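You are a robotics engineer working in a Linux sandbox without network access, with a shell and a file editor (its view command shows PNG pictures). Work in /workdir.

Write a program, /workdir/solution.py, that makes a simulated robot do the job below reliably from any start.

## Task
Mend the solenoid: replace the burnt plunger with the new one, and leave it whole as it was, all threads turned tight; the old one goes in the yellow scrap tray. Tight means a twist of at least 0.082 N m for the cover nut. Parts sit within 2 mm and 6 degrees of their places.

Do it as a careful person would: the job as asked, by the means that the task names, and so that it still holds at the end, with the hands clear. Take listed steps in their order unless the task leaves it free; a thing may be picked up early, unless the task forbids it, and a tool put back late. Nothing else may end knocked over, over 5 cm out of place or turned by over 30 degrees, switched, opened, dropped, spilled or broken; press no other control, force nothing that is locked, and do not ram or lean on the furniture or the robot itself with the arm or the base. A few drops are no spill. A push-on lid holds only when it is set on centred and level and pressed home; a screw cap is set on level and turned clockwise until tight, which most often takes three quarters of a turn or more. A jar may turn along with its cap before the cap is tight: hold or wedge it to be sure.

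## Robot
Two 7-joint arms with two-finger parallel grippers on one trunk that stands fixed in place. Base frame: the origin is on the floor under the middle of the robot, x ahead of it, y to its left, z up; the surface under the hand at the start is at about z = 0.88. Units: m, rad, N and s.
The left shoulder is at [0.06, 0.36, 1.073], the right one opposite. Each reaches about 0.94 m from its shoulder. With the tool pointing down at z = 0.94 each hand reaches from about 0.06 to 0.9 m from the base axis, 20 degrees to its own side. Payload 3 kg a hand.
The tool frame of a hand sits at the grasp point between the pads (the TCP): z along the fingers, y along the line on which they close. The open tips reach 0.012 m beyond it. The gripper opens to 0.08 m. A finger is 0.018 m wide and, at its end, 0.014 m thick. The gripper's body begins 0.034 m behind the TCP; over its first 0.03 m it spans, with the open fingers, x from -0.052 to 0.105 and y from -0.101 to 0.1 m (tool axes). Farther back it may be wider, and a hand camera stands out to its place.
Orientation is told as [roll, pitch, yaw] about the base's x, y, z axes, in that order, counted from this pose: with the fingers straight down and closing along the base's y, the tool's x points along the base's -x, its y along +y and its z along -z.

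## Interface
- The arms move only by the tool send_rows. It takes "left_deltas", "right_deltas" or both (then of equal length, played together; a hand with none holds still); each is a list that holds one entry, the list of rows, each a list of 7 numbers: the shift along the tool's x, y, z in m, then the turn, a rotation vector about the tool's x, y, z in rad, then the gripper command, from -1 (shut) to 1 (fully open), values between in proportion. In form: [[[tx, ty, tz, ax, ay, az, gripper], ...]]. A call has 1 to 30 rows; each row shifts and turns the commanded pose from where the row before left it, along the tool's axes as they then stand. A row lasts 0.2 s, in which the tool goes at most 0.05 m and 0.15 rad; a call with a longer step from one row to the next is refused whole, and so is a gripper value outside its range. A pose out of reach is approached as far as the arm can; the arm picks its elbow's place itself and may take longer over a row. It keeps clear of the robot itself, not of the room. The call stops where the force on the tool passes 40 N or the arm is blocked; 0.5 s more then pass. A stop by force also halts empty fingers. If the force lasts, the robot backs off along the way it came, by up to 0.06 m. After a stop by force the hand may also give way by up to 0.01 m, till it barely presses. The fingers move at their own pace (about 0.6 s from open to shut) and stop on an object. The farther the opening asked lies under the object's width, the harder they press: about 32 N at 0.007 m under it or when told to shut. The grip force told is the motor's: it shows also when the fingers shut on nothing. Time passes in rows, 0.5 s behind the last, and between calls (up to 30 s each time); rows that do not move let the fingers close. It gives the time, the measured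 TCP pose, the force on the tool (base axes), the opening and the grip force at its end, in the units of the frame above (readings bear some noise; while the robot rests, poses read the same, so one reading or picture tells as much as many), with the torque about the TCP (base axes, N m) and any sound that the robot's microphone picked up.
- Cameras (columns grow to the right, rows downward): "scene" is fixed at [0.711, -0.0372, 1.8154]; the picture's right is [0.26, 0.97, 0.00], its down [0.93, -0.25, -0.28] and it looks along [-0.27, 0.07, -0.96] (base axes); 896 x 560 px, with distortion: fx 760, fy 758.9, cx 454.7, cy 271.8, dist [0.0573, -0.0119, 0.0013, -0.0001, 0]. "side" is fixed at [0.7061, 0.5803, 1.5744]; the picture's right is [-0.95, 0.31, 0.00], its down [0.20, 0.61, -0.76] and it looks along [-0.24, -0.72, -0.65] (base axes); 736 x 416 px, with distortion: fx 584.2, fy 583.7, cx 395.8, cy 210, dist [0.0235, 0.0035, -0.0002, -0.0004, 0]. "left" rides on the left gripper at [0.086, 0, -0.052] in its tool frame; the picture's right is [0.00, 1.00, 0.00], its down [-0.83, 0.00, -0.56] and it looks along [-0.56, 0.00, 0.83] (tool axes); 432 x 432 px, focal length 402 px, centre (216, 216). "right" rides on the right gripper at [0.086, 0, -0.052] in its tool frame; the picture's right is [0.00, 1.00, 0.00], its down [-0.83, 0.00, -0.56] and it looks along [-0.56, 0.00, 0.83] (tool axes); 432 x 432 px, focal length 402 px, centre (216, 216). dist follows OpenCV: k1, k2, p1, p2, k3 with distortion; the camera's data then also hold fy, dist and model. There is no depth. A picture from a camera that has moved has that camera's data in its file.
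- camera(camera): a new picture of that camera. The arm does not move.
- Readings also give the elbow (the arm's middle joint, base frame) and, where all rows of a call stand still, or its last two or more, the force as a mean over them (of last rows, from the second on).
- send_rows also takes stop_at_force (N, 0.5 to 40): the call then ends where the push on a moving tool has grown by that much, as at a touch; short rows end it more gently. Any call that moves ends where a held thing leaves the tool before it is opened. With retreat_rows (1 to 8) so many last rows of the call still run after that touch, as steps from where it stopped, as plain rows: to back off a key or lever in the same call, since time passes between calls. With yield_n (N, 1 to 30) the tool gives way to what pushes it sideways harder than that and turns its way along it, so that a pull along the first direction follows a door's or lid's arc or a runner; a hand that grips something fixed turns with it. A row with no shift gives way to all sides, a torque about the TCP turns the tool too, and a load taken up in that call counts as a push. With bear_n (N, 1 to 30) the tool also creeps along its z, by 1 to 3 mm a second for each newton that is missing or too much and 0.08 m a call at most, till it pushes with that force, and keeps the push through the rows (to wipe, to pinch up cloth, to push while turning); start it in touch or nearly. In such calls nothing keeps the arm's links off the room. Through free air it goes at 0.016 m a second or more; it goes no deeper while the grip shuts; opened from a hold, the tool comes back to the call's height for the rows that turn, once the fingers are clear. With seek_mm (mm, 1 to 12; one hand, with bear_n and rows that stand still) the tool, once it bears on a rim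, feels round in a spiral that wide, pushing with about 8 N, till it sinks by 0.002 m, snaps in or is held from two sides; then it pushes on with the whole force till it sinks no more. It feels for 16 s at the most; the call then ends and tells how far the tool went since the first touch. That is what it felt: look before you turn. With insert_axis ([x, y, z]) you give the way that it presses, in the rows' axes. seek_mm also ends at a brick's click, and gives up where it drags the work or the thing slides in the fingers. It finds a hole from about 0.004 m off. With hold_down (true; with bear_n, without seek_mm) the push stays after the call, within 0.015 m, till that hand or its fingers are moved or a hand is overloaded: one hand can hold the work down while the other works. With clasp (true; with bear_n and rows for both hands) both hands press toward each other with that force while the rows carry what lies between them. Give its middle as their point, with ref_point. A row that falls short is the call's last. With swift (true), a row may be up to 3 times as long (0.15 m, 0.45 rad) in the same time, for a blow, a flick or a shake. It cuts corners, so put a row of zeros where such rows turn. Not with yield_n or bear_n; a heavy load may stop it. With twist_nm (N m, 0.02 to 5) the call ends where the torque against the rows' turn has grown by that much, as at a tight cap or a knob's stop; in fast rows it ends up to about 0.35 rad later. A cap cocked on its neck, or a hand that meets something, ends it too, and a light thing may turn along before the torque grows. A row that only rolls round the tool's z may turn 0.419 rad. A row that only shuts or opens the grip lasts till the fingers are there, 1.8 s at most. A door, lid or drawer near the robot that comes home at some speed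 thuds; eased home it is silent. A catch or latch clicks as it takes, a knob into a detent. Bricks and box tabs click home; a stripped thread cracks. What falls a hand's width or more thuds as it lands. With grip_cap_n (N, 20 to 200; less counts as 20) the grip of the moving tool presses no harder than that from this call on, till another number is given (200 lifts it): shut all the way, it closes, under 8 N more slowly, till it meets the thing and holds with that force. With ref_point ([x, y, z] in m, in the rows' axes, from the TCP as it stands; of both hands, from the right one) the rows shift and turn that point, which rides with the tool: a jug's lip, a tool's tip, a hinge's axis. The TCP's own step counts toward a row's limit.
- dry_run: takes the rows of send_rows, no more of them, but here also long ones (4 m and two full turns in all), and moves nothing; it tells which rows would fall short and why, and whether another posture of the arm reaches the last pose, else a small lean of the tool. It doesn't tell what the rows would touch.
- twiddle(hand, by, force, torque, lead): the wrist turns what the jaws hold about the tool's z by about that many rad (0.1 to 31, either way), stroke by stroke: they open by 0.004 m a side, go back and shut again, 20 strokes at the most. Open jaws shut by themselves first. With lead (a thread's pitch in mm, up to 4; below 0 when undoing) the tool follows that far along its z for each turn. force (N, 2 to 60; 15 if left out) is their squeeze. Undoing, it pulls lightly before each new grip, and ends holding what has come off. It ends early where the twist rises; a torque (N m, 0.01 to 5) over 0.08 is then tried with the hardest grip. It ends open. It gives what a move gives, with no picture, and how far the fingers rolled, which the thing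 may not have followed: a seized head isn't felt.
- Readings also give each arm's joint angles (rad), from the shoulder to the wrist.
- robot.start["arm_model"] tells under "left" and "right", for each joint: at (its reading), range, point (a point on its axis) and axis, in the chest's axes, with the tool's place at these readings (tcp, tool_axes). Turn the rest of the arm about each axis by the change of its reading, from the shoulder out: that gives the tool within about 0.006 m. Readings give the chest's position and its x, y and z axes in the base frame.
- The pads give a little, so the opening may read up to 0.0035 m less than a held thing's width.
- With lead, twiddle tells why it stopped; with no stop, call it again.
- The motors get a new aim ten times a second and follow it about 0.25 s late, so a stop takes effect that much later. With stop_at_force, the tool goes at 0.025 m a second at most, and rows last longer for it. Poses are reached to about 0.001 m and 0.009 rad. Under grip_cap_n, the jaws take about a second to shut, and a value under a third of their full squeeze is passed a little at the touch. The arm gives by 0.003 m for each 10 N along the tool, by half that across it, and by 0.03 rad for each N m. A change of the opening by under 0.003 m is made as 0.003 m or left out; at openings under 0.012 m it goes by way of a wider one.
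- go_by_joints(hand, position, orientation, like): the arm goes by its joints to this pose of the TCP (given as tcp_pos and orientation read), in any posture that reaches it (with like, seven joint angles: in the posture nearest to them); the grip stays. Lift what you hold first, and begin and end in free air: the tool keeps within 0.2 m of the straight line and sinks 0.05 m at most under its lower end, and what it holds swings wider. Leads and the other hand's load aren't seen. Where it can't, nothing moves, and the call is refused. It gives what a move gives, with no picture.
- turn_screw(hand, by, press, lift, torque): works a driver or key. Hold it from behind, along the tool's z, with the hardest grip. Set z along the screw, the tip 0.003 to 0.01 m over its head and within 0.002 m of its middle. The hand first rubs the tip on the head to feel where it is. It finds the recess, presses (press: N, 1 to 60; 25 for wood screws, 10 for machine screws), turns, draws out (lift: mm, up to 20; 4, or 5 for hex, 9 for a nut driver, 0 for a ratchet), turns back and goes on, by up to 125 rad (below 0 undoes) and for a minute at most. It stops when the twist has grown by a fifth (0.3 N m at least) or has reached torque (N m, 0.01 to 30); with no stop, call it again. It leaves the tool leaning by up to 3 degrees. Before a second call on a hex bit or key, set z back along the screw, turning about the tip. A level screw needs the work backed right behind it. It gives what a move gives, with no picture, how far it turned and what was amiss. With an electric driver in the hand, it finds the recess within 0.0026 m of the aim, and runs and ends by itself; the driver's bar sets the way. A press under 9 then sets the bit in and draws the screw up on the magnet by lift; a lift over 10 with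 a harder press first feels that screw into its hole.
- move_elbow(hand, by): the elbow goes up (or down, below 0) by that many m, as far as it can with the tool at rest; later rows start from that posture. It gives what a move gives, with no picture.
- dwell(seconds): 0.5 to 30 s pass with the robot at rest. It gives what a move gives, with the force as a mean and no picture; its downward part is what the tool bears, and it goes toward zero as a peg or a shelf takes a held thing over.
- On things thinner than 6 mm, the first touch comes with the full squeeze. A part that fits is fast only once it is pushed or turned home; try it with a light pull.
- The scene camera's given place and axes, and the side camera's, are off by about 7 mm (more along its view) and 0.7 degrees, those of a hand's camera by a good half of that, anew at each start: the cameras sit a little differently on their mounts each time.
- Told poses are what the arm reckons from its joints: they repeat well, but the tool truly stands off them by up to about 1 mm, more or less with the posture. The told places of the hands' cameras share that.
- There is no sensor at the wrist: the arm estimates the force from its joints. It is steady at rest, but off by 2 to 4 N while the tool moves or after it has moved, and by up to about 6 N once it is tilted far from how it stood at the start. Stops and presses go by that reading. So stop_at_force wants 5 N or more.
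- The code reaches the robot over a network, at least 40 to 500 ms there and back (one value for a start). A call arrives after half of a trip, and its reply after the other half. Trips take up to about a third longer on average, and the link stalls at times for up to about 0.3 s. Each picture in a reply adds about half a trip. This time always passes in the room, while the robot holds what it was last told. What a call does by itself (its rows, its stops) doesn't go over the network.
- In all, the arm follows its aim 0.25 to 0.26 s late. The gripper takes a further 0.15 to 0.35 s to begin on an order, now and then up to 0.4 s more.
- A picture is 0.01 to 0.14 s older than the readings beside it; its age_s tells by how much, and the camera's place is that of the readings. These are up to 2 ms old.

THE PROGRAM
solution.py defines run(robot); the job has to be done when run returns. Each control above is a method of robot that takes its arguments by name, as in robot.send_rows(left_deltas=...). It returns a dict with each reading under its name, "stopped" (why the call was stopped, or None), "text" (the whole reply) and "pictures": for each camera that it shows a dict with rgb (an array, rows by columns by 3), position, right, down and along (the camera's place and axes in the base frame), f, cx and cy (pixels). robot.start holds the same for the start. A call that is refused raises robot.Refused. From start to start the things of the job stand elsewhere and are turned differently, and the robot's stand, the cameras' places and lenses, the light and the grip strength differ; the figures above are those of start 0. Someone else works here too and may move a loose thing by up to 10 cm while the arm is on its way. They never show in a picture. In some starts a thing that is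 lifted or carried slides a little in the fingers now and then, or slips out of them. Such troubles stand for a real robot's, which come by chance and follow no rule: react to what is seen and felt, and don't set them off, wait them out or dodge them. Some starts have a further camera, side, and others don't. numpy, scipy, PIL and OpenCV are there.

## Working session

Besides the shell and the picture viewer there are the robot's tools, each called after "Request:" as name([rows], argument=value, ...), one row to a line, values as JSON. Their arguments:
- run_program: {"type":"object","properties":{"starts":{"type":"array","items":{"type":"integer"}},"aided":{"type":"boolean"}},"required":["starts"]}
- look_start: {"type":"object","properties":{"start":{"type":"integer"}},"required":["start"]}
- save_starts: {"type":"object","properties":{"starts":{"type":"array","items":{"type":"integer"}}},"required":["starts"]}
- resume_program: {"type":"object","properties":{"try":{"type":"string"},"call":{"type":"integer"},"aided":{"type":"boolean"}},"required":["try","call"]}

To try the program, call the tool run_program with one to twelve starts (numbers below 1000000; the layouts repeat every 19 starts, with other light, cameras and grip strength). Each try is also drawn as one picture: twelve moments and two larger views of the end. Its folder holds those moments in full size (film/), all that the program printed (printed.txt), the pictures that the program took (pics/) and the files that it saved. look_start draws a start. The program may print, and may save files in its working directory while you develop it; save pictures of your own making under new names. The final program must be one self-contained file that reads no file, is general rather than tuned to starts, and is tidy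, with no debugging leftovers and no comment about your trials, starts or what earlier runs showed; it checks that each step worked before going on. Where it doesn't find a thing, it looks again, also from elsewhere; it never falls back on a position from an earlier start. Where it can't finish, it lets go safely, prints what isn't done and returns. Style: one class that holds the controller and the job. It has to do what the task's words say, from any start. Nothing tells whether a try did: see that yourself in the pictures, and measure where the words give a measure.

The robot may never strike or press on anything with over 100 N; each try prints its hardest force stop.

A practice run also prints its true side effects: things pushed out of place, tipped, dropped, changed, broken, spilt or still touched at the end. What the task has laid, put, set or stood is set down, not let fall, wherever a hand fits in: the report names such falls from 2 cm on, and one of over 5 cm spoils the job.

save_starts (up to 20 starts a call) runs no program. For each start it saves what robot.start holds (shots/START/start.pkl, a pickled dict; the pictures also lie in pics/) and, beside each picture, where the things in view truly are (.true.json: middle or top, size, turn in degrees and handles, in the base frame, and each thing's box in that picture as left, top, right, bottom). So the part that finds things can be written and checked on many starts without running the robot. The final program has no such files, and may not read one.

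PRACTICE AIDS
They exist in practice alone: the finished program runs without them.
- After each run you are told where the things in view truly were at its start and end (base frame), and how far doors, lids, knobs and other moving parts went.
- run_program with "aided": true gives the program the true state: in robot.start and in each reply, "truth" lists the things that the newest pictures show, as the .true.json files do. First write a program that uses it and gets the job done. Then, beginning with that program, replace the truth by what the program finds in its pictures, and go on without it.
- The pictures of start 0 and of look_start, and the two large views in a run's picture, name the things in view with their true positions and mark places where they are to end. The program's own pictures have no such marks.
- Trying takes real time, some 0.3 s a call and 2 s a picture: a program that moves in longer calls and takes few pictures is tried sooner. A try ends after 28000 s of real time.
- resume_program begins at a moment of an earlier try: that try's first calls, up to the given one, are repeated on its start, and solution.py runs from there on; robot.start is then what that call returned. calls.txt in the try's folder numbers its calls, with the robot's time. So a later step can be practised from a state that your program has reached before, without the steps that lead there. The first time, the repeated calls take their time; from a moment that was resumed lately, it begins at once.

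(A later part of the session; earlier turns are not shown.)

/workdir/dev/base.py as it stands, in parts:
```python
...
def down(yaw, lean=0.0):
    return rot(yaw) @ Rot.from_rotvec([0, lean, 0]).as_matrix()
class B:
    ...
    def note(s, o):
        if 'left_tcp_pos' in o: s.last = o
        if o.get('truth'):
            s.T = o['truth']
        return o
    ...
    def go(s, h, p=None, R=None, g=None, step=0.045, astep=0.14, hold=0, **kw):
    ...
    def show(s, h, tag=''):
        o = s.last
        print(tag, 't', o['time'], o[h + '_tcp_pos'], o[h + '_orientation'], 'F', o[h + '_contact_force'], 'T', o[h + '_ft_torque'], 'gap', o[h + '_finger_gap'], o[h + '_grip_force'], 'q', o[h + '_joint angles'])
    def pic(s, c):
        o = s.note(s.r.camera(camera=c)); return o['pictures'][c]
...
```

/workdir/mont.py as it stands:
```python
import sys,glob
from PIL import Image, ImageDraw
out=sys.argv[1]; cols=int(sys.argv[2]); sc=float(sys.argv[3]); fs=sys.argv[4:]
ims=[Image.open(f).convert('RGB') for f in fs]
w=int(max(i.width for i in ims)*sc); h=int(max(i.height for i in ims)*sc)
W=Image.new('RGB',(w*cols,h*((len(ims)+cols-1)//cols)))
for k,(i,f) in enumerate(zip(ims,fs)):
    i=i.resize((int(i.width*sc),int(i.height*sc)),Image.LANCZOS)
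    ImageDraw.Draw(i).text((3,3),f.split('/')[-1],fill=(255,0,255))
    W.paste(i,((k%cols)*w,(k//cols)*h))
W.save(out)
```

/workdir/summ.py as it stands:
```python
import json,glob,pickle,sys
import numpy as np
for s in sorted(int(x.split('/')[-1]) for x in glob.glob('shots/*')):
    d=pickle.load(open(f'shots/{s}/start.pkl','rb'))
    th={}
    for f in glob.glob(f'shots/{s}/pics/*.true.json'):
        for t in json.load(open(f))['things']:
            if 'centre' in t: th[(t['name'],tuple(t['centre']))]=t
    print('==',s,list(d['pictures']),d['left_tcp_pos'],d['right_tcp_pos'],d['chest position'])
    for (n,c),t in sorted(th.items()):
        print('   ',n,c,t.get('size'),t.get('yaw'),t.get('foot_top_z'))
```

View /workdir/my/m.png

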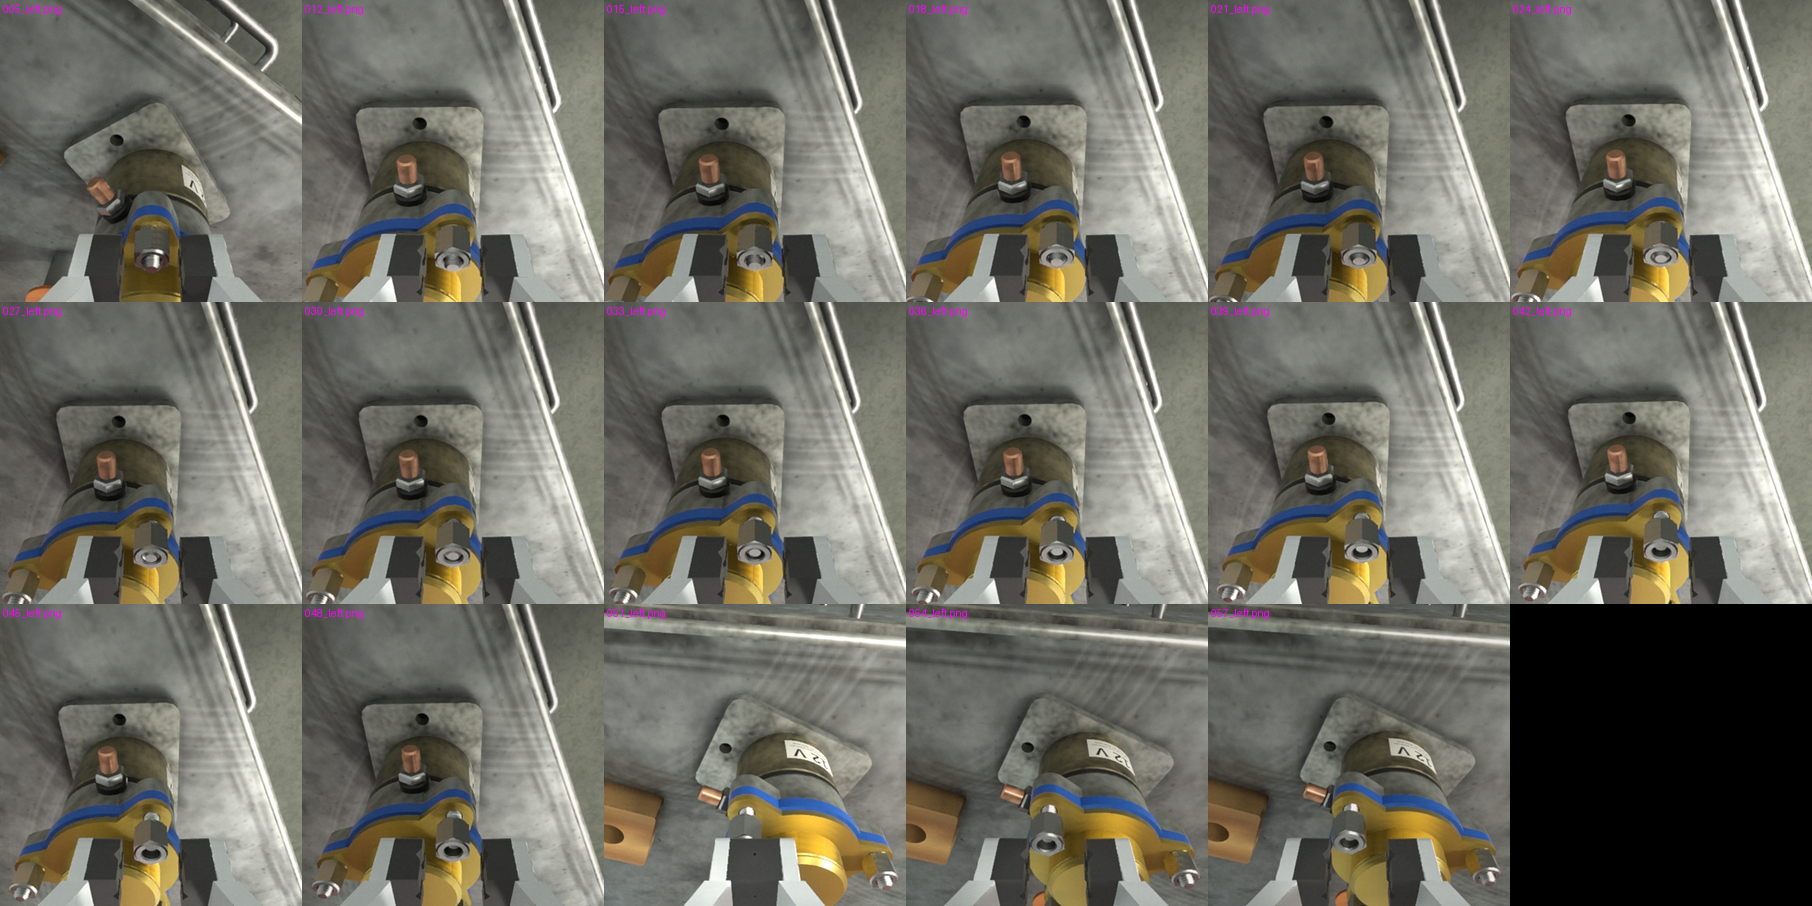

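```bash
cd /workdir; cat runs/005_start1/calls.txt | tr '\n' ';'; cat > dev/e4.py <<'E'
def nuts_of(o):
    return [(t['centre'], t['yaw'], t['tilt']) for t in o.get('truth', []) if t['name'] in ('cover nut', 'solenoid body')]
def G(w): return w / 0.04 - 1
def run(robot):
    b = B(robot)
    b.g['left'] = G(0.02)
    a = 0.595
    z = 0.9795
    n = [0.5483, 0.0453]
    s = np.pi / 9
    b.go('left', [*n, z], down(a + np.pi / 6)); b.show('left')
    for k in range(12):
        rows = [[0, 0, 0, 0, 0, s, G(0.02)]] * 3 + [[0, 0, 0, 0, 0, 0, -1]] + [[0, 0, 0, 0, 0, -s, -1]] * 3 + [[0, 0, 0, 0, 0, 0, -1]] * 2
        o = b.note(robot.send_rows(left_deltas=[rows])); b.show('left', 'turned')
        o = b.note(robot.send_rows(left_deltas=[[[0, 0, -0.002, 0, 0, 0, -1]] + [[0, 0, 0, 0, 0, 0, -1]] * 3])); b.show('left', 'pulled')
        print('    mean', o.get('left_mean force'))
        b.pic('left'); print(k, nuts_of({'truth': b.T}))
        o = b.note(robot.send_rows(left_deltas=[[[0, 0, 0.002, 0, 0, 0, -1]] + [[0, 0, 0, 0, 0, 0, -1]] * 2 + [[0, 0, 0, 0, 0, 0, G(0.02)]]])); b.show('left', 'back')
        z += 0.000167
        b.go('left', [*n, z], down(a + np.pi / 6))
E
cat dev/base.py dev/e4.py > solution.py
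```

```text
1 1.4 s send_rows;2 3.8 s send_rows;3 6.9 s send_rows;4 7.3 s camera;5 9.4 s send_rows;6 11.2 s send_rows;7 12.8 s send_rows;8 22.2 s send_rows;9 22.8 s camera;10 32.6 s send_rows;11 33.1 s camera;12 42.2 s send_rows;13 42.7 s camera;14 52.2 s send_rows;15 52.8 s camera;16 62.2 s send_rows;17 62.7 s camera;18 72.7 s send_rows;19 73.2 s camera;20 82.6 s send_rows;21 83.1 s camera;22 92.9 s send_rows;23 93.3 s camera;24 102.7 s send_rows;25 103.2 s camera;26 112.7 s send_rows;27 113.2 s camera;28 122.8 s send_rows;29 123.2 s camera;30 132.7 s send_rows;31 133.1 s camera;32 142.7 s send_rows;33 143.2 s camera;34 152.0 s send_rows;35 152.5 s camera;36 162.1 s send_rows;37 162.6 s camera;38 172.0 s send_rows;39 172.5 s camera;
```

Request:
resume_program(try="005_start1", call=24, aided=true)

```text
start 1: the program ran to its end; ended at 220 s after 61 calls; force stops 0; side effects: none; picture: runs/006_start1/film.png
truly, at the start (base frame, m): solenoid body middle [0.585, 0.065, 0.927], turned -116.0 degrees; new plunger middle [0.696, 0.054, 0.911], turned 170.0 degrees; cover seal middle [0.586, 0.064, 0.954], turned -116.0 degrees; solenoid cover middle [0.587, 0.064, 0.966], turned -116.0 degrees; cover nut middle [0.615, 0.05, 0.965], turned -116.0 degrees; cover nut middle [0.577, 0.105, 0.965], turned -116.0 degrees; cover nut middle [0.548, 0.045, 0.965], turned -116.0 degrees; yellow scrap tray top [0.655, -0.192, 0.884], turned -117.0 degrees; yellow scrap tray middle [0.655, -0.192, 0.894], turned -117.0 degrees; wooden plunger block middle [0.637, -0.059, 0.891], turned -107.0 degrees; vice jaw middle [0.91, -0.278, 0.958], slid to 0.03 (shut 0.0, open 0.09); rusty rotor middle [0.863, 0.02, 0.929], turned -90.0 degrees;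 shaft nut middle [0.865, 0.28, 1.026], turned -70.0 degrees; ribbed pulley middle [0.865, 0.28, 1.017], turned -70.0 degrees; vice handle middle [0.91, -0.366, 0.942], turned to 2160.0 degrees (shut 0.0, open 6480.0); pulley-up alternator middle [0.865, 0.28, 0.956], turned -70.0 degrees
truly, at the end (base frame, m): solenoid body middle [0.584, 0.065, 0.927], turned -115.0 degrees; new plunger middle [0.696, 0.054, 0.911], turned 170.0 degrees; cover seal middle [0.585, 0.064, 0.954], turned -115.0 degrees; solenoid cover middle [0.586, 0.064, 0.966], turned -115.0 degrees; cover nut middle [0.614, 0.051, 0.965], turned -115.0 degrees; cover nut middle [0.576, 0.106, 0.965], turned -115.0 degrees; cover nut middle [0.548, 0.045, 0.971], turned 93.0 degrees; yellow scrap tray top [0.655, -0.192, 0.884], turned -117.0 degrees; wooden plunger block middle [0.637, -0.059, 0.891], turned -107.0 degrees; upper right drawer middle [0.641, 0.052, 0.736], slid to 0.0 (shut 0.0, open 0.32); yellow scrap tray middle [0.655, -0.192, 0.894], turned -117.0 degrees; rusty rotor middle [0.863, 0.02, 0.929], turned -90.0 degrees; bright rotor middle [0.863, 0.14, 0.929], turned -90.0 degrees; pulley-up alternator middle [0.865, 0.28, 0.956], turned -70.0 degrees; ribbed pulley middle [0.865, 0.28, 1.017], turned -70.0 degrees; shaft nut middle [0.865, 0.28, 1.026], turned -70.0 degrees
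truly, parts that move: vice jaw slides from 0 (shut) to 90 (open) mm: 30 at the start, 30 to 30 on the way, 30 at the end; vice handle turns from 0 (shut) to 6480 (open) degrees: 2160 at the start, 2160 to 2160 on the way, 2160 at the end; upper right drawer slides from 0 (shut) to 320 (open) mm: 0 at the start, 0 to 0 on the way, 0 at the end; lower right drawer slides from 0 (shut) to 320 (open) mm: 0 at the start, 0 to 0 on the way, 0 at the end
21] F [0.6, 0.2, -1.4] T [0.05, 0.01, -0.08] gap 0.0114 24.1 q [0.323, 0.204, 0.258, 2.051, -0.07, 0.899, 1.742]
    mean [0.51, 0.14, -1.24]
8 [([0.584, 0.065, 0.927], -115.0, 0), ([0.614, 0.051, 0.965], -115.0, 0), ([0.576, 0.106, 0.965], -115.0, 0), ([0.548, 0.045, 0.973], -86.0, 0)]
back t 189.3 [0.5483, 0.0452, 0.9811] [0.003, -0.002, 1.121] F [1.0, -0.1, -0.6] T [0.06, 0.09, 0.05] gap 0.0196 0.0 q [0.323, 0.206, 0.258, 2.053, -0.07, 0.894, 1.742]
turned t 194.1 [0.5485, 0.0456, 0.9806] [0.002, 0.0, 1.116] F [0.5, -0.4, 0.7] T [0.06, 0.12, 0.1] gap 0.0117 24.4 q [0.335, 0.206, 0.246, 2.054, -0.065, 0.892, 1.731]
pulled t 195.9 [0.5486, 0.0456, 0.9824] [0.003, 0.0, 1.113] F [1.1, -0.3, -0.2] T [0.06, 0.07, 0.0] gap 0.0117 24.2 q [0.333, 0.202, 0.246, 2.053, -0.063, 0.895, 1.728]
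    mean [0.96, -0.3, -0.04]
9 [([0.584, 0.065, 0.927], -115.0, 0), ([0.614, 0.051, 0.965], -115.0, 0), ([0.576, 0.106, 0.965], -115.0, 0), ([0.548, 0.045, 0.973], -28.0, 0)]
back t 198.8 [0.5485, 0.0457, 0.9805] [0.003, 0.0, 1.113] F [1.2, 0.4, 0.3] T [-0.02, 0.1, 0.02] gap 0.0196 0.1 q [0.333, 0.206, 0.246, 2.054, -0.065, 0.892, 1.73]
turned t 203.6 [0.5486, 0.0455, 0.9815] [-0.002, 0.0, 1.121] F [0.6, 0.0, 0.3] T [0.04, -0.01, 0.1] gap 0.0117 24.3 q [0.346, 0.202, 0.234, 2.056, -0.061, 0.888, 1.735]
pulled t 205.4 [0.5486, 0.0456, 0.9834] [-0.002, 0.0, 1.121] F [0.3, 0.0, -1.1] T [0.04, -0.06, 0.02] gap 0.0117 23.9 q [0.346, 0.199, 0.234, 2.054, -0.061, 0.892, 1.735]
    mean [0.29, 0.01, -0.97]
10 [([0.584, 0.065, 0.927], -115.0, 0), ([0.614, 0.051, 0.965], -115.0, 0), ([0.576, 0.106, 0.965], -115.0, 0), ([0.548, 0.045, 0.973], 32.0, 0)]
back t 208.2 [0.5484, 0.0455, 0.9814] [-0.002, 0.0, 1.121] F [0.8, -0.2, -0.9] T [-0.01, 0.08, 0.04] gap 0.0196 0.1 q [0.346, 0.202, 0.234, 2.056, -0.061, 0.888, 1.735]
turned t 213.0 [0.5483, 0.0454, 0.9815] [-0.002, 0.0, 1.122] F [0.8, 0.1, 0.3] T [0.07, 0.07, 0.02] gap 0.0117 23.9 q [0.356, 0.201, 0.223, 2.058, -0.058, 0.887, 1.735]
pulled t 214.8 [0.5483, 0.0456, 0.9838] [-0.002, 0.0, 1.121] F [0.3, 0.0, 0.6] T [0.08, -0.04, -0.12] gap 0.0117 23.8 q [0.356, 0.199, 0.223, 2.054, -0.058, 0.892, 1.733]
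    mean [0.31, 0.21, 0.57]
11 [([0.584, 0.065, 0.927], -115.0, 0), ([0.614, 0.051, 0.965], -115.0, 0), ([0.576, 0.106, 0.965], -115.0, 0), ([0.548, 0.045, 0.973], 93.0, 0)]
back t 218.3 [0.5483, 0.0454, 0.9816] [-0.002, 0.0, 1.121] F [0.0, -0.1, 0.3] T [-0.03, -0.12, 0.01] gap 0.0196 0.1 q [0.356, 0.201, 0.223, 2.058, -0.058, 0.887, 1.735]
```

```bash
cd /workdir; grep -v "^back\|^ t" runs/006_start1/printed.txt | sed 's/ T \[.*gap/ gap/; s/ q \[.*//; s/(\[0.614.*965\], -11..0, 0), (\[0.57.*965\], -11..0, 0)//' | head -36
```

```text
turned t 107.5 [0.5483, 0.045, 0.9798] [0.002, 0.0, 1.116] F [0.7, 0.7, -1.0] gap 0.0114 24.2
pulled t 109.3 [0.5483, 0.0451, 0.9798] [0.002, 0.0, 1.116] F [1.0, 0.5, -6.7] gap 0.0114 23.6
    mean [1.42, 0.29, -6.14]
0 [([0.584, 0.065, 0.927], -115.0, 0), ([0.615, 0.051, 0.965], -115.0, 0), ([0.576, 0.105, 0.965], -115.0, 0), ([0.548, 0.045, 0.97], 154.0, 0)]
turned t 116.9 [0.5482, 0.0456, 0.9801] [0.0, -0.002, 1.12] F [0.1, 0.0, 1.1] gap 0.0114 24.2
pulled t 118.7 [0.5482, 0.0456, 0.9801] [0.0, -0.002, 1.12] F [0.3, -0.2, -1.9] gap 0.0114 23.9
    mean [0.48, -0.29, -1.61]
1 [([0.584, 0.065, 0.927], -115.0, 0), , ([0.548, 0.045, 0.97], -146.0, 0)]
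turned t 126.2 [0.5484, 0.0455, 0.9791] [-0.002, 0.003, 1.116] F [0.3, 1.1, 0.3] gap 0.0114 24.4
pulled t 128.0 [0.5484, 0.0455, 0.9792] [0.0, 0.003, 1.116] F [0.4, 0.6, -5.7] gap 0.0114 24.1
    mean [0.79, 0.47, -4.98]
2 [([0.584, 0.065, 0.927], -115.0, 0), , ([0.548, 0.045, 0.971], -86.0, 0)]
turned t 136.2 [0.5483, 0.0451, 0.9804] [0.0, -0.002, 1.117] F [0.4, 0.0, 3.0] gap 0.0114 23.9
pulled t 138.0 [0.5483, 0.0451, 0.9804] [0.0, -0.002, 1.117] F [1.0, -0.4, -2.3] gap 0.0114 23.6
    mean [1.28, -0.64, -1.79]
3 [([0.584, 0.065, 0.927], -114.0, 0), , ([0.548, 0.045, 0.971], -26.0, 0)]
turned t 146.0 [0.5479, 0.0449, 0.9807] [0.002, 0.0, 1.114] F [1.9, 0.6, 0.1] gap 0.0114 24.5
pulled t 147.8 [0.5478, 0.045, 0.9807] [0.004, 0.0, 1.114] F [1.7, 0.9, -5.6] gap 0.0114 23.8
    mean [2.11, 0.47, -4.77]
4 [([0.584, 0.065, 0.927], -115.0, 0), , ([0.548, 0.045, 0.971], 34.0, 0)]
turned t 155.4 [0.5483, 0.0462, 0.98] [0.0, 0.0, 1.12] F [-0.1, 1.5, 0.4] gap 0.0114 24.1
pulled t 157.2 [0.5486, 0.0458, 0.98] [0.0, 0.0, 1.119] F [0.7, 0.0, -5.2] gap 0.0114 23.7
    mean [-0.1, 0.21, -4.46]
5 [([0.584, 0.065, 0.927], -114.0, 0), ([0.615, 0.051, 0.965], -114.0, 0), ([0.576, 0.105, 0.965], -114.0, 0), ([0.548, 0.044, 0.971], 94.0, 0)]
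turned t 165.0 [0.5482, 0.0454, 0.9802] [0.0, -0.002, 1.12] F [0.8, 0.7, -0.4] gap 0.0114 24.3
pulled t 166.8 [0.5482, 0.0454, 0.9802] [0.0, -0.002, 1.118] F [1.3, 0.3, -6.1] gap 0.0114 23.8
    mean [1.6, 0.25, -5.63]
6 [([0.584, 0.065, 0.927], -114.0, 0), , ([0.548, 0.045, 0.971], 154.0, 0)]
turned t 174.8 [0.5479, 0.0451, 0.9806] [0.0, 0.005, 1.117] F [-0.1, 0.8, 0.6] gap 0.0114 24.1
pulled t 176.6 [0.5479, 0.0451, 0.9806] [0.0, 0.005, 1.117] F [0.2, 0.6, -5.1] gap 0.0114 24.2
    mean [0.54, 0.52, -4.49]
7 [([0.584, 0.065, 0.927], -115.0, 0), , ([0.548, 0.045, 0.971], -146.0, 0)]
turned t 184.3 [0.5484, 0.0453, 0.9812] [0.003, -0.002, 1.122] F [0.9, -0.4, -0.4] gap 0.0114 23.8
pulled t 186.1 [0.5482, 0.0452, 0.9831] [0.003, -0.002, 1.121] F [0.6, 0.2, -1.4] gap 0.0114 24.1
    mean [0.51, 0.14, -1.24]
8 [([0.584, 0.065, 0.927], -115.0, 0), , ([0.548, 0.045, 0.973], -86.0, 0)]
```

```bash
cd /workdir
cat > dev/base.py <<'E'
import numpy as np, cv2, pickle, time
from scipy.spatial.transform import Rotation as Rot
R0 = np.diag([-1.0, 1.0, -1.0])
SH = {'left': np.array([0.06, 0.36]), 'right': np.array([0.06, -0.36])}
def rot(yaw=0, pitch=0, roll=0):
    return Rot.from_euler('xyz', [roll, pitch, yaw]).as_matrix() @ R0
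def down(yaw, lean=0.0):
    return rot(yaw) @ Rot.from_rotvec([0, lean, 0]).as_matrix()
def wrap(a, p=2 * np.pi): return (a + p / 2) % p - p / 2
def G(w): return float(np.clip(w / 0.04 - 1, -1, 1))
def unit(a): return np.array([np.cos(a), np.sin(a)])
class B:
    def __init__(s, robot):
        s.r = robot; s.last = robot.start; s.n = 0; s.log = []
        s.note(robot.start)
        s.cmd = {h: s.pose(h) for h in SH}
        s.g = {h: (G(s.last[h + '_finger_gap']) if s.last[h + '_grip_force'] < 5 else -1.0) for h in SH}
        s.yaw = {}
        for h in SH:
            p = s.cmd[h][0]; y = s.last[h + '_orientation'][2]
            est = s.az(h, p) + s.last[h + '_joint angles'][6] * (1 if h == 'left' else -1)
            s.yaw[h] = est + wrap(y - est)
        s.lean = {h: 0.0 for h in SH}
    def az(s, h, p): return np.arctan2(p[1] - SH[h][1], p[0] - SH[h][0])
    def fit_yaw(s, h, p, yaw, period=2 * np.pi):
        mid = s.az(h, p) + (-0.785 if h == 'left' else 0.785)
        return mid + wrap(yaw - mid, period)
    def note(s, o):
        if 'left_tcp_pos' in o: s.last = o
        if o.get('truth'): s.T = o['truth']
        return o
    def th(s, name): return [t for t in s.T if t['name'] == name and 'centre' in t]
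    def pose(s, h):
        r, p, y = s.last[h + '_orientation']
        return np.array(s.last[h + '_tcp_pos'], float), rot(y, p, r)
    def play(s, h, way, **kw):
        for i in range(0, len(way), 30):
            p, R = s.cmd[h]; rows = []
            for q, Q, g in way[i:i + 30]:
                d = np.round(R.T @ (q - p), 4) if q is not None else np.zeros(3)
                a = np.round(Rot.from_matrix(R.T @ Q).as_rotvec(), 3) if Q is not None else np.zeros(3)
                p = p + R @ d; R = R @ Rot.from_rotvec(a).as_matrix()
                rows.append([float(x) for x in (*d, *a, g)])
            s.cmd[h] = (p, R); s.g[h] = g
            o = s.note(s.r.send_rows(**{h + '_deltas': [rows]}, **kw))
            if o['stopped'] or 'bear_n' in kw:
                print('STOP', o['stopped']); s.cmd[h] = s.pose(h)
                if o['stopped']: break
        return o
    def go(s, h, p=None, yaw=None, lean=None, g=None, step=0.04, astep=0.13, hold=0, **kw):
        p0 = s.cmd[h][0]; y0 = s.yaw[h]; l0 = s.lean[h]
        p = p0 if p is None else np.array(p, float); yaw = y0 if yaw is None else yaw; lean = l0 if lean is None else lean
        g = s.g[h] if g is None else g
        n = max(1, int(np.ceil(max(np.linalg.norm(p - p0) / step, np.hypot(yaw - y0, lean - l0) / astep))))
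        way = [(p0 + (p - p0) * t, down(y0 + (yaw - y0) * t, l0 + (lean - l0) * t), g) for t in np.arange(1, n + 1) / n]
        s.yaw[h] = yaw; s.lean[h] = lean
        return s.play(h, way + [(None, None, g)] * hold, **kw)
    def grip(s, h, g, **kw): return s.play(h, [(None, None, g)], **kw)
    def show(s, h, tag=''):
        o = s.last
        print(tag, 't', o['time'], o[h + '_tcp_pos'], o[h + '_orientation'], 'F', o.get(h + '_mean force', o[h + '_contact_force']), 'Tz', o[h + '_ft_torque'][2], 'gap', o[h + '_finger_gap'], o[h + '_grip_force'])
    def pic(s, c, tag=''):
        o = s.note(s.r.camera(camera=c)); p = o['pictures'][c]
        s.log.append(dict(tag=tag, cam=c, pic=p, truth=o.get('truth'), read={k: v for k, v in s.last.items() if k not in ('pictures', 'text', 'truth')}))
        return p
    def save(s): pickle.dump(s.log, open('log.pkl', 'wb'))
    def look_at(s, h, P, yaw, lean, dist, tag=''):
        R = down(yaw, lean)
        cam = np.array(P) - R @ np.array([-0.5636, 0, 0.826]) * dist
        s.go(h, cam - R @ np.array([0.086, 0, -0.052]), yaw, lean)
        return s.pic(h, tag)
    def strokes(s, h, xy, z, yaw, n, sign, fast=True):
        way = []; op = G(0.019)
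        for k in range(n):
            p = np.array([*xy, z])
            for t in (1, 2, 3): way.append((p, down(yaw + sign * np.pi * (1 / 6 - t / 9)), op))
            z += sign * 0.001 / 6
            p = np.array([*xy, z])
            way += [(p + [0, 0, 0.0001], None, -1), (None, None, -1)] if fast else [(None, None, -1)]
            for t in (1, 2, 3): way.append((p, down(yaw + sign * np.pi * (t / 9 - 1 / 6)), -1))
            way += [(p + [0, 0, 0.0001], None, op), (None, None, op)] if fast else [(None, None, op)]
        s.yaw[h] = yaw + sign * np.pi / 6
        s.play(h, way)
        return z
    def studs(s):
        t = s.th('solenoid body')[0]; a = np.radians(t['yaw'] + 90)
        c = np.array(t['centre'][:2]) - 0.0052 * unit(a)
        return c, a
E
cat > dev/e5.py <<'E'
def run(robot):
    b = B(robot); h = 'left'
    c, a0 = b.studs()
    b.go('right', [0.45, -0.3, 1.2])
    b.go(h, [c[0], c[1], 1.1])
    for y in (-1.5, 0, 1.2): b.look_at(h, [*c, 0.96], y, 0, 0.16, 'closed')
    for k in range(3):
        b.pic(h, 'closed'); c, a0 = b.studs(); a = a0 + k * 2 * np.pi / 3
        n = min((np.array(t['centre'][:2]) for t in b.th('cover nut')), key=lambda q: np.linalg.norm(q - c - 0.0385 * unit(a)))
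        print('nut', n, c + 0.0385 * unit(a))
        n = (n + c + 0.0385 * unit(a)) / 2
        yaw = b.fit_yaw(h, n, a + np.pi)
        if abs(yaw - b.az(h, n) + 0.785) > 2.05: yaw = b.fit_yaw(h, n, a)
        b.go(h, [*n, 1.03], yaw, g=G(0.019)); b.go(h, [*n, 1.0]); b.pic(h, 'over')
        z = 0.9755
        b.go(h, [*n, z], stop_at_force=8); b.pic(h, 'at'); b.grip(h, -1); b.show(h, 'grip')
        b.go(h, yaw=yaw + np.pi / 6); b.grip(h, G(0.019))
        for j in range(20):
            z = b.strokes(h, n, z, yaw, 6 if j < 6 else 2, 1)
            b.pic(h, 'stroke'); print(k, j, b.last['time'], [(t['centre'], t['yaw']) for t in b.T if t['name'] == 'solenoid body' or t['name'] == 'cover nut' and np.linalg.norm(t['centre'][:2] - n) < 0.01])
            if j >= 5:
                b.grip(h, -1); z0 = b.pose(h)[0][2]
                b.go(h, [*n, z + 0.002], hold=2); b.show(h, 'pull')
                if b.pose(h)[0][2] - z0 > 0.0012: break
                b.go(h, [*n, z]); b.grip(h, G(0.019))
        b.go(h, [*n, 1.005], step=0.01); b.pic(h, 'held'); b.go(h, [*n, 1.03])
        q = np.array([0.56 + 0.045 * k, 0.26])
        b.go(h, [*q, 1.03], 0.0); b.go(h, [*q, 0.905]); b.pic(h, 'held')
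        b.go(h, [*q, 0.888], stop_at_force=5); b.show(h, 'down'); b.grip(h, G(0.022)); b.go(h, [*q, 0.92]); b.pic(h, 'table'); print([(t['centre'], t['yaw'], t['tilt']) for t in b.th('cover nut')])
        b.go(h, [*q, 1.06]); b.look_at(h, [*c, 0.96], 0, 0, 0.18, 'part')
    for y in (-1.5, 0, 1.2): b.look_at(h, [*c, 0.96], y, 0, 0.14, 'nonuts')
    b.save()
E
cat dev/base.py dev/e5.py > solution.py
```

```text
(no output)
```

Request:
run_program(starts=[1,20], aided=true)

```text
start 1: the program ran to its end; ended at 520 s after 140 calls; force stops 0; side effects: none; picture: runs/007_start1/film.png
truly, at the start (base frame, m): solenoid body middle [0.585, 0.065, 0.927], turned -116.0 degrees; new plunger middle [0.696, 0.054, 0.911], turned 170.0 degrees; cover seal middle [0.586, 0.064, 0.954], turned -116.0 degrees; solenoid cover middle [0.587, 0.064, 0.966], turned -116.0 degrees; cover nut middle [0.615, 0.05, 0.965], turned -116.0 degrees; cover nut middle [0.577, 0.105, 0.965], turned -116.0 degrees; cover nut middle [0.548, 0.045, 0.965], turned -116.0 degrees; yellow scrap tray top [0.655, -0.192, 0.884], turned -117.0 degrees; yellow scrap tray middle [0.655, -0.192, 0.894], turned -117.0 degrees; wooden plunger block middle [0.637, -0.059, 0.891], turned -107.0 degrees; vice jaw middle [0.91, -0.278, 0.958], slid to 0.03 (shut 0.0, open 0.09); rusty rotor middle [0.863, 0.02, 0.929], turned -90.0 degrees; shaft nut middle [0.865, 0.28, 1.026], turned -70.0 degrees; ribbed pulley middle [0.865, 0.28, 1.017], turned -70.0 degrees; vice handle middle [0.91, -0.366, 0.942], turned to 2160.0 degrees (shut 0.0, open 6480.0); pulley-up alternator middle [0.865, 0.28, 0.956], turned -70.0 degrees
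truly, at the end (base frame, m): solenoid body middle [0.584, 0.065, 0.927], turned -113.0 degrees; new plunger middle [0.696, 0.054, 0.911], turned 170.0 degrees; cover seal middle [0.585, 0.064, 0.954], turned -113.0 degrees; solenoid cover middle [0.586, 0.064, 0.966], turned -114.0 degrees; cover nut middle [0.56, 0.26, 0.885], turned -89.0 degrees; cover nut middle [0.603, 0.261, 0.885], turned -29.0 degrees; cover nut middle [0.649, 0.26, 0.885], turned -151.0 degrees; yellow scrap tray top [0.655, -0.192, 0.884], turned -117.0 degrees; wooden plunger block middle [0.637, -0.059, 0.891], turned -107.0 degrees; upper right drawer middle [0.641, 0.052, 0.736], slid to 0.0 (shut 0.0, open 0.32); rusty rotor middle [0.863, 0.02, 0.929], turned -90.0 degrees; yellow scrap tray middle [0.655, -0.192, 0.894], turned -117.0 degrees; bright rotor middle [0.863, 0.14, 0.929], turned -90.0 degrees; shaft nut middle [0.865, 0.28, 1.026], turned -70.0 degrees; ribbed pulley middle [0.865, 0.28, 1.017], turned -70.0 degrees; pulley-up alternator middle [0.865, 0.28, 0.956], turned -70.0 degrees
truly, parts that move: vice jaw slides from 0 (shut) to 90 (open) mm: 30 at the start, 30 to 30 on the way, 30 at the end; vice handle turns from 0 (shut) to 6480 (open) degrees: 2160 at the start, 2160 to 2160 on the way, 2160 at the end; upper right drawer slides from 0 (shut) to 320 (open) mm: 0 at the start, 0 to 0 on the way, 0 at the end; upper middle drawer slides from 0 (shut) to 320 (open) mm: 0 at the start, 0 to 0 on the way, 0 at the end; lower right drawer slides from 0 (shut) to 320 (open) mm: 0 at the start, 0 to 0 on the way, 0 at the end
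ce on the tool changed by as much as was asked; the commanded pose now lies on the row's line, as far along as the tool got
down t 174.4 [0.56, 0.2599, 0.8949] [0.004, 0.002, -0.002] F [-0.1, 1.3, -0.5] Tz 0.01 gap 0.0117 24.6
[([0.56, 0.26, 0.885], -89.0, 0), ([0.577, 0.104, 0.965], -115.0, 0), ([0.549, 0.044, 0.965], -115.0, 0)]
nut [0.577 0.104] [0.5769317  0.10455111]
grip t 192.6 [0.5769, 0.1048, 0.9763] [-0.002, -0.005, -1.48] F [0.83, -0.14, 1.43] Tz 0.17 gap 0.0114 24.4
1 0 216.4 [([0.585, 0.064, 0.927], -115.0), ([0.577, 0.105, 0.966], -85.0)]
1 1 237.6 [([0.586, 0.064, 0.927], -115.0), ([0.577, 0.105, 0.967], -84.0)]
1 2 258.7 [([0.586, 0.065, 0.927], -115.0), ([0.577, 0.105, 0.968], -87.0)]
1 3 279.9 [([0.586, 0.065, 0.927], -115.0), ([0.577, 0.105, 0.969], -85.0)]
1 4 301.2 [([0.585, 0.065, 0.927], -114.0), ([0.577, 0.106, 0.97], -84.0)]
1 5 322.8 [([0.585, 0.065, 0.927], -114.0), ([0.577, 0.106, 0.971], -84.0)]
pull t 326.8 [0.5768, 0.1051, 0.984] [0.002, -0.002, -0.954] F [0.45, 1.24, -0.71] Tz -0.1 gap 0.0117 23.6
STOP stopped in row 1 (left hand): the force on the tool changed by as much as was asked; the commanded pose now lies on the row's line, as far along as the tool got
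down t 337.1 [0.6049, 0.2605, 0.896] [-0.004, -0.002, 0.002] F [0.6, -0.4, 0.4] Tz 0.09 gap 0.0117 24.4
[([0.56, 0.26, 0.885], -89.0, 0), ([0.603, 0.261, 0.885], -29.0, 0), ([0.549, 0.045, 0.965], -114.0, 0)]
nut [0.549 0.045] [0.54910241 0.0444853 ]
grip t 354.1 [0.5491, 0.0448, 0.9753] [0.0, 0.002, 0.628] F [0.85, 1.78, 1.12] Tz 0.02 gap 0.0114 24.0
2 0 378.2 [([0.585, 0.065, 0.927], -113.0), ([0.549, 0.044, 0.966], -83.0)]
2 1 399.3 [([0.585, 0.065, 0.927], -114.0), ([0.549, 0.045, 0.968], -83.0)]
2 2 421.2 [([0.584, 0.065, 0.927], -114.0), ([0.549, 0.045, 0.968], -83.0)]
2 3 441.7 [([0.584, 0.065, 0.927], -113.0), ([0.549, 0.044, 0.969], -85.0)]
2 4 463.4 [([0.584, 0.065, 0.927], -113.0), ([0.549, 0.044, 0.97], -83.0)]
2 5 484.4 [([0.584, 0.065, 0.927], -113.0), ([0.549, 0.045, 0.971], -84.0)]
pull t 488.2 [0.5493, 0.0444, 0.9836] [0.002, -0.002, 1.152] F [0.09, 0.63, -0.8] Tz -0.11 gap 0.0117 24.0
STOP stopped in row 1 (left hand): the force on the tool changed by as much as was asked; the commanded pose now lies on the row's line, as far along as the tool got
down t 499.1 [0.6495, 0.2597, 0.8954] [-0.001, 0.002, 0.005] F [1.8, 1.1, 2.1] Tz 0.09 gap 0.0117 23.9
[([0.56, 0.26, 0.885], -89.0, 0), ([0.603, 0.261, 0.885], -29.0, 0), ([0.649, 0.26, 0.885], -151.0, 0)]

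start 20: the program ran to its end; ended at 472 s after 152 calls; force stops 0; side effects: none; picture: runs/007_start20/film.png
truly, at the start (base frame, m): solenoid body middle [0.585, 0.065, 0.927], turned -116.0 degrees; new plunger middle [0.696, 0.054, 0.911], turned 170.0 degrees; cover seal middle [0.586, 0.064, 0.954], turned -116.0 degrees; solenoid cover middle [0.587, 0.064, 0.966], turned -116.0 degrees; cover nut middle [0.615, 0.05, 0.965], turned -116.0 degrees; cover nut middle [0.577, 0.105, 0.965], turned -116.0 degrees; cover nut middle [0.548, 0.045, 0.965], turned -116.0 degrees; yellow scrap tray top [0.655, -0.192, 0.884], turned -117.0 degrees; yellow scrap tray middle [0.655, -0.192, 0.894], turned -117.0 degrees; wooden plunger block middle [0.637, -0.059, 0.891], turned -107.0 degrees; shaft nut middle [0.865, 0.28, 1.026], turned -70.0 degrees; ribbed pulley middle [0.865, 0.28, 1.017], turned -70.0 degrees; vice jaw middle [0.91, -0.278, 0.958], slid to 0.03 (shut 0.0, open 0.09); pulley-up alternator middle [0.865, 0.28, 0.956], turned -70.0 degrees; rusty rotor middle [0.863, 0.02, 0.929], turned -90.0 degrees; vice handle middle [0.91, -0.366, 0.942], turned to 2160.0 degrees (shut 0.0, open 6480.0)
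truly, at the end (base frame, m): solenoid body middle [0.586, 0.065, 0.927], turned -113.0 degrees; new plunger middle [0.696, 0.054, 0.911], turned 170.0 degrees; cover seal middle [0.588, 0.064, 0.954], turned -113.0 degrees; solenoid cover middle [0.589, 0.064, 0.966], turned -113.0 degrees; cover nut middle [0.561, 0.26, 0.885], turned -89.0 degrees; cover nut middle [0.604, 0.26, 0.885], turned 91.0 degrees; cover nut middle [0.65, 0.26, 0.885], turned -31.0 degrees; yellow scrap tray top [0.655, -0.192, 0.884], turned -117.0 degrees; wooden plunger block middle [0.637, -0.059, 0.891], turned -107.0 degrees; upper right drawer middle [0.641, 0.052, 0.736], slid to 0.0 (shut 0.0, open 0.32); rusty rotor middle [0.863, 0.02, 0.929], turned -90.0 degrees; yellow scrap tray middle [0.655, -0.192, 0.894], turned -117.0 degrees; bright rotor middle [0.863, 0.14, 0.929], turned -90.0 degrees; shaft nut middle [0.865, 0.28, 1.026], turned -70.0 degrees; ribbed pulley middle [0.865, 0.28, 1.017], turned -70.0 degrees; pulley-up alternator middle [0.865, 0.28, 0.956], turned -70.0 degrees
truly, parts that move: vice jaw slides from 0 (shut) to 90 (open) mm: 30 at the start, 30 to 30 on the way, 30 at the end; vice handle turns from 0 (shut) to 6480 (open) degrees: 2160 at the start, 2160 to 2160 on the way, 2160 at the end; upper right drawer slides from 0 (shut) to 320 (open) mm: 0 at the start, 0 to 0 on the way, 0 at the end; lower right drawer slides from 0 (shut) to 320 (open) mm: 0 at the start, 0 to 0 on the way, 0 at the end; upper middle drawer slides from 0 (shut) to 320 (open) mm: 0 at the start, 0 to 0 on the way, 0 at the end
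 0.10440412]
grip t 162.4 [0.5767, 0.104, 0.9755] [0.002, 0.0, -1.466] F [-0.55, -0.57, 1.44] Tz 0.0 gap 0.0115 33.0
1 0 184.7 [([0.586, 0.064, 0.927], -114.0), ([0.577, 0.105, 0.966], -84.0)]
1 1 204.3 [([0.586, 0.064, 0.927], -114.0), ([0.577, 0.105, 0.967], -83.0)]
1 2 224.5 [([0.586, 0.065, 0.927], -113.0), ([0.577, 0.105, 0.968], -83.0)]
1 3 244.7 [([0.586, 0.065, 0.927], -113.0), ([0.577, 0.105, 0.969], -83.0)]
1 4 264.1 [([0.587, 0.065, 0.927], -113.0), ([0.577, 0.105, 0.97], -85.0)]
1 5 284.1 [([0.587, 0.065, 0.927], -113.0), ([0.577, 0.105, 0.971], -83.0)]
pull t 286.5 [0.5767, 0.1042, 0.983] [0.002, 0.002, -0.942] F [-1.22, -1.83, 0.74] Tz 0.08 gap 0.0115 33.4
1 6 295.3 [([0.587, 0.065, 0.927], -113.0), ([0.577, 0.105, 0.971], 37.0)]
pull t 297.7 [0.5771, 0.1041, 0.9837] [-0.002, 0.0, -0.939] F [0.8, -1.6, 1.59] Tz 0.05 gap 0.0115 33.5
STOP stopped in row 1 (left hand): the force on the tool changed by as much as was asked; the commanded pose now lies on the row's line, as far along as the tool got
down t 304.6 [0.6051, 0.2595, 0.8954] [0.0, 0.002, -0.004] F [0.7, -0.8, 2.6] Tz 0.11 gap 0.0115 32.9
[([0.561, 0.26, 0.885], -89.0, 0), ([0.604, 0.26, 0.885], 91.0, 0), ([0.551, 0.044, 0.965], -113.0, 0)]
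nut [0.551 0.044] [0.55146591 0.04386192]
grip t 314.8 [0.5515, 0.0442, 0.9758] [0.002, -0.002, 0.653] F [1.37, -0.77, 0.72] Tz 0.07 gap 0.0115 33.0
2 0 337.9 [([0.587, 0.065, 0.927], -113.0), ([0.551, 0.044, 0.967], -82.0)]
2 1 358.1 [([0.587, 0.065, 0.927], -113.0), ([0.551, 0.044, 0.968], -82.0)]
2 2 378.3 [([0.586, 0.065, 0.927], -113.0), ([0.551, 0.044, 0.968], -82.0)]
2 3 398.6 [([0.586, 0.065, 0.927], -113.0), ([0.551, 0.044, 0.969], -82.0)]
2 4 418.0 [([0.586, 0.065, 0.927], -113.0), ([0.551, 0.044, 0.97], -82.0)]
2 5 437.6 [([0.586, 0.065, 0.927], -112.0), ([0.551, 0.044, 0.971], -82.0)]
pull t 439.9 [0.5511, 0.0442, 0.9827] [-0.005, -0.003, 1.175] F [-0.72, -0.27, -0.78] Tz -0.02 gap 0.0115 32.8
2 6 449.0 [([0.586, 0.065, 0.927], -113.0), ([0.551, 0.044, 0.971], 38.0)]
pull t 451.4 [0.5513, 0.0441, 0.9837] [0.002, -0.002, 1.171] F [0.85, -1.88, -1.59] Tz 0.15 gap 0.0115 32.5
STOP stopped in row 1 (left hand): the force on the tool changed by as much as was asked; the commanded pose now lies on the row's line, as far along as the tool got
down t 458.6 [0.6495, 0.2601, 0.8954] [0.001, -0.003, 0.005] F [-0.1, 0.4, 0.6] Tz -0.05 gap 0.0115 33.3
[([0.561, 0.26, 0.885], -89.0, 0), ([0.604, 0.26, 0.885], 91.0, 0), ([0.65, 0.26, 0.885], -31.0, 0)]
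```

```bash
cd /workdir; ls runs
```

```text
002_start1
003_start1
004_start1
005_start1
006_start1
007_start1
007_start20
```

```bash
cd /workdir; ls runs/007_start1; cat > lm.py <<'E'
import sys,pickle
from PIL import Image, ImageDraw
log=pickle.load(open(sys.argv[1]+'/log.pkl','rb'))
cols=int(sys.argv[2]); sc=float(sys.argv[3]); sel=sys.argv[4:]
L=[(i,e) for i,e in enumerate(log) if not sel or e['tag'] in sel or str(i) in sel]
w=int(432*sc)
W=Image.new('RGB',(w*cols,w*((len(L)+cols-1)//cols)))
for k,(i,e) in enumerate(L):
    im=Image.fromarray(e['pic']['rgb']); im=im.resize((w,int(im.height*w/im.width)),Image.LANCZOS)
    ImageDraw.Draw(im).text((3,3),f"{i} {e['tag']}",fill=(255,0,255))
    W.paste(im,((k%cols)*w,(k//cols)*w))
W.save('my/m.png')
E
python3 lm.py runs/007_start20 4 1.0 held table nonuts
cat > dev/e6.py <<'E'
def run(robot):
    b = B(robot); h = 'left'
    b.pic(h); c, a0 = b.studs()
    yaw = b.fit_yaw(h, c, a0 + np.pi, np.pi / 3 * 2)
    b.go(h, [*c, 1.03], yaw, g=G(0.052)); b.go(h, [*c, 1.0]); b.pic(h, 'over')
    b.go(h, [*c, 0.9745], stop_at_force=8); b.pic(h, 'at'); b.grip(h, -1); b.show(h, 'grip'); b.pic(h, 'gripped')
    b.go(h, [*c, 0.98], step=0.002, hold=2); b.show(h, 'lift'); b.pic(h, 'held')
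    b.go(h, [*c, 1.0], step=0.004, hold=2); b.show(h, 'lift'); b.pic(h, 'held')
    b.go(h, [*c, 1.03], hold=2); b.show(h, 'lift'); b.pic(h, 'held')
    print(b.T)
    q = np.array([0.66, 0.36])
    b.go(h, [*q, 1.03]); b.pic(h, 'held'); b.go(h, [*q, 0.91]); b.go(h, [*q, 0.89], stop_at_force=5); b.show(h, 'down'); b.grip(h, G(0.052)); b.go(h, [*q, 0.93]); b.pic(h, 'cover')
    b.go(h, [*q, 1.08], g=1)
    for y in (-1.5, 0, 1.2): b.look_at(h, [*c, 0.96], y, 0, 0.14, 'open')
    b.look_at(h, [*c, 0.96], 0, 0.55, 0.15, 'open')
    b.look_at(h, [*c, 0.96], 0, -0.5, 0.18, 'open')
    print(b.T)
    b.save()
E
cat dev/base.py dev/e6.py > solution.py
```

```text
calls.txt
film
film.png
log.pkl
pics
printed.txt
solution.py
```

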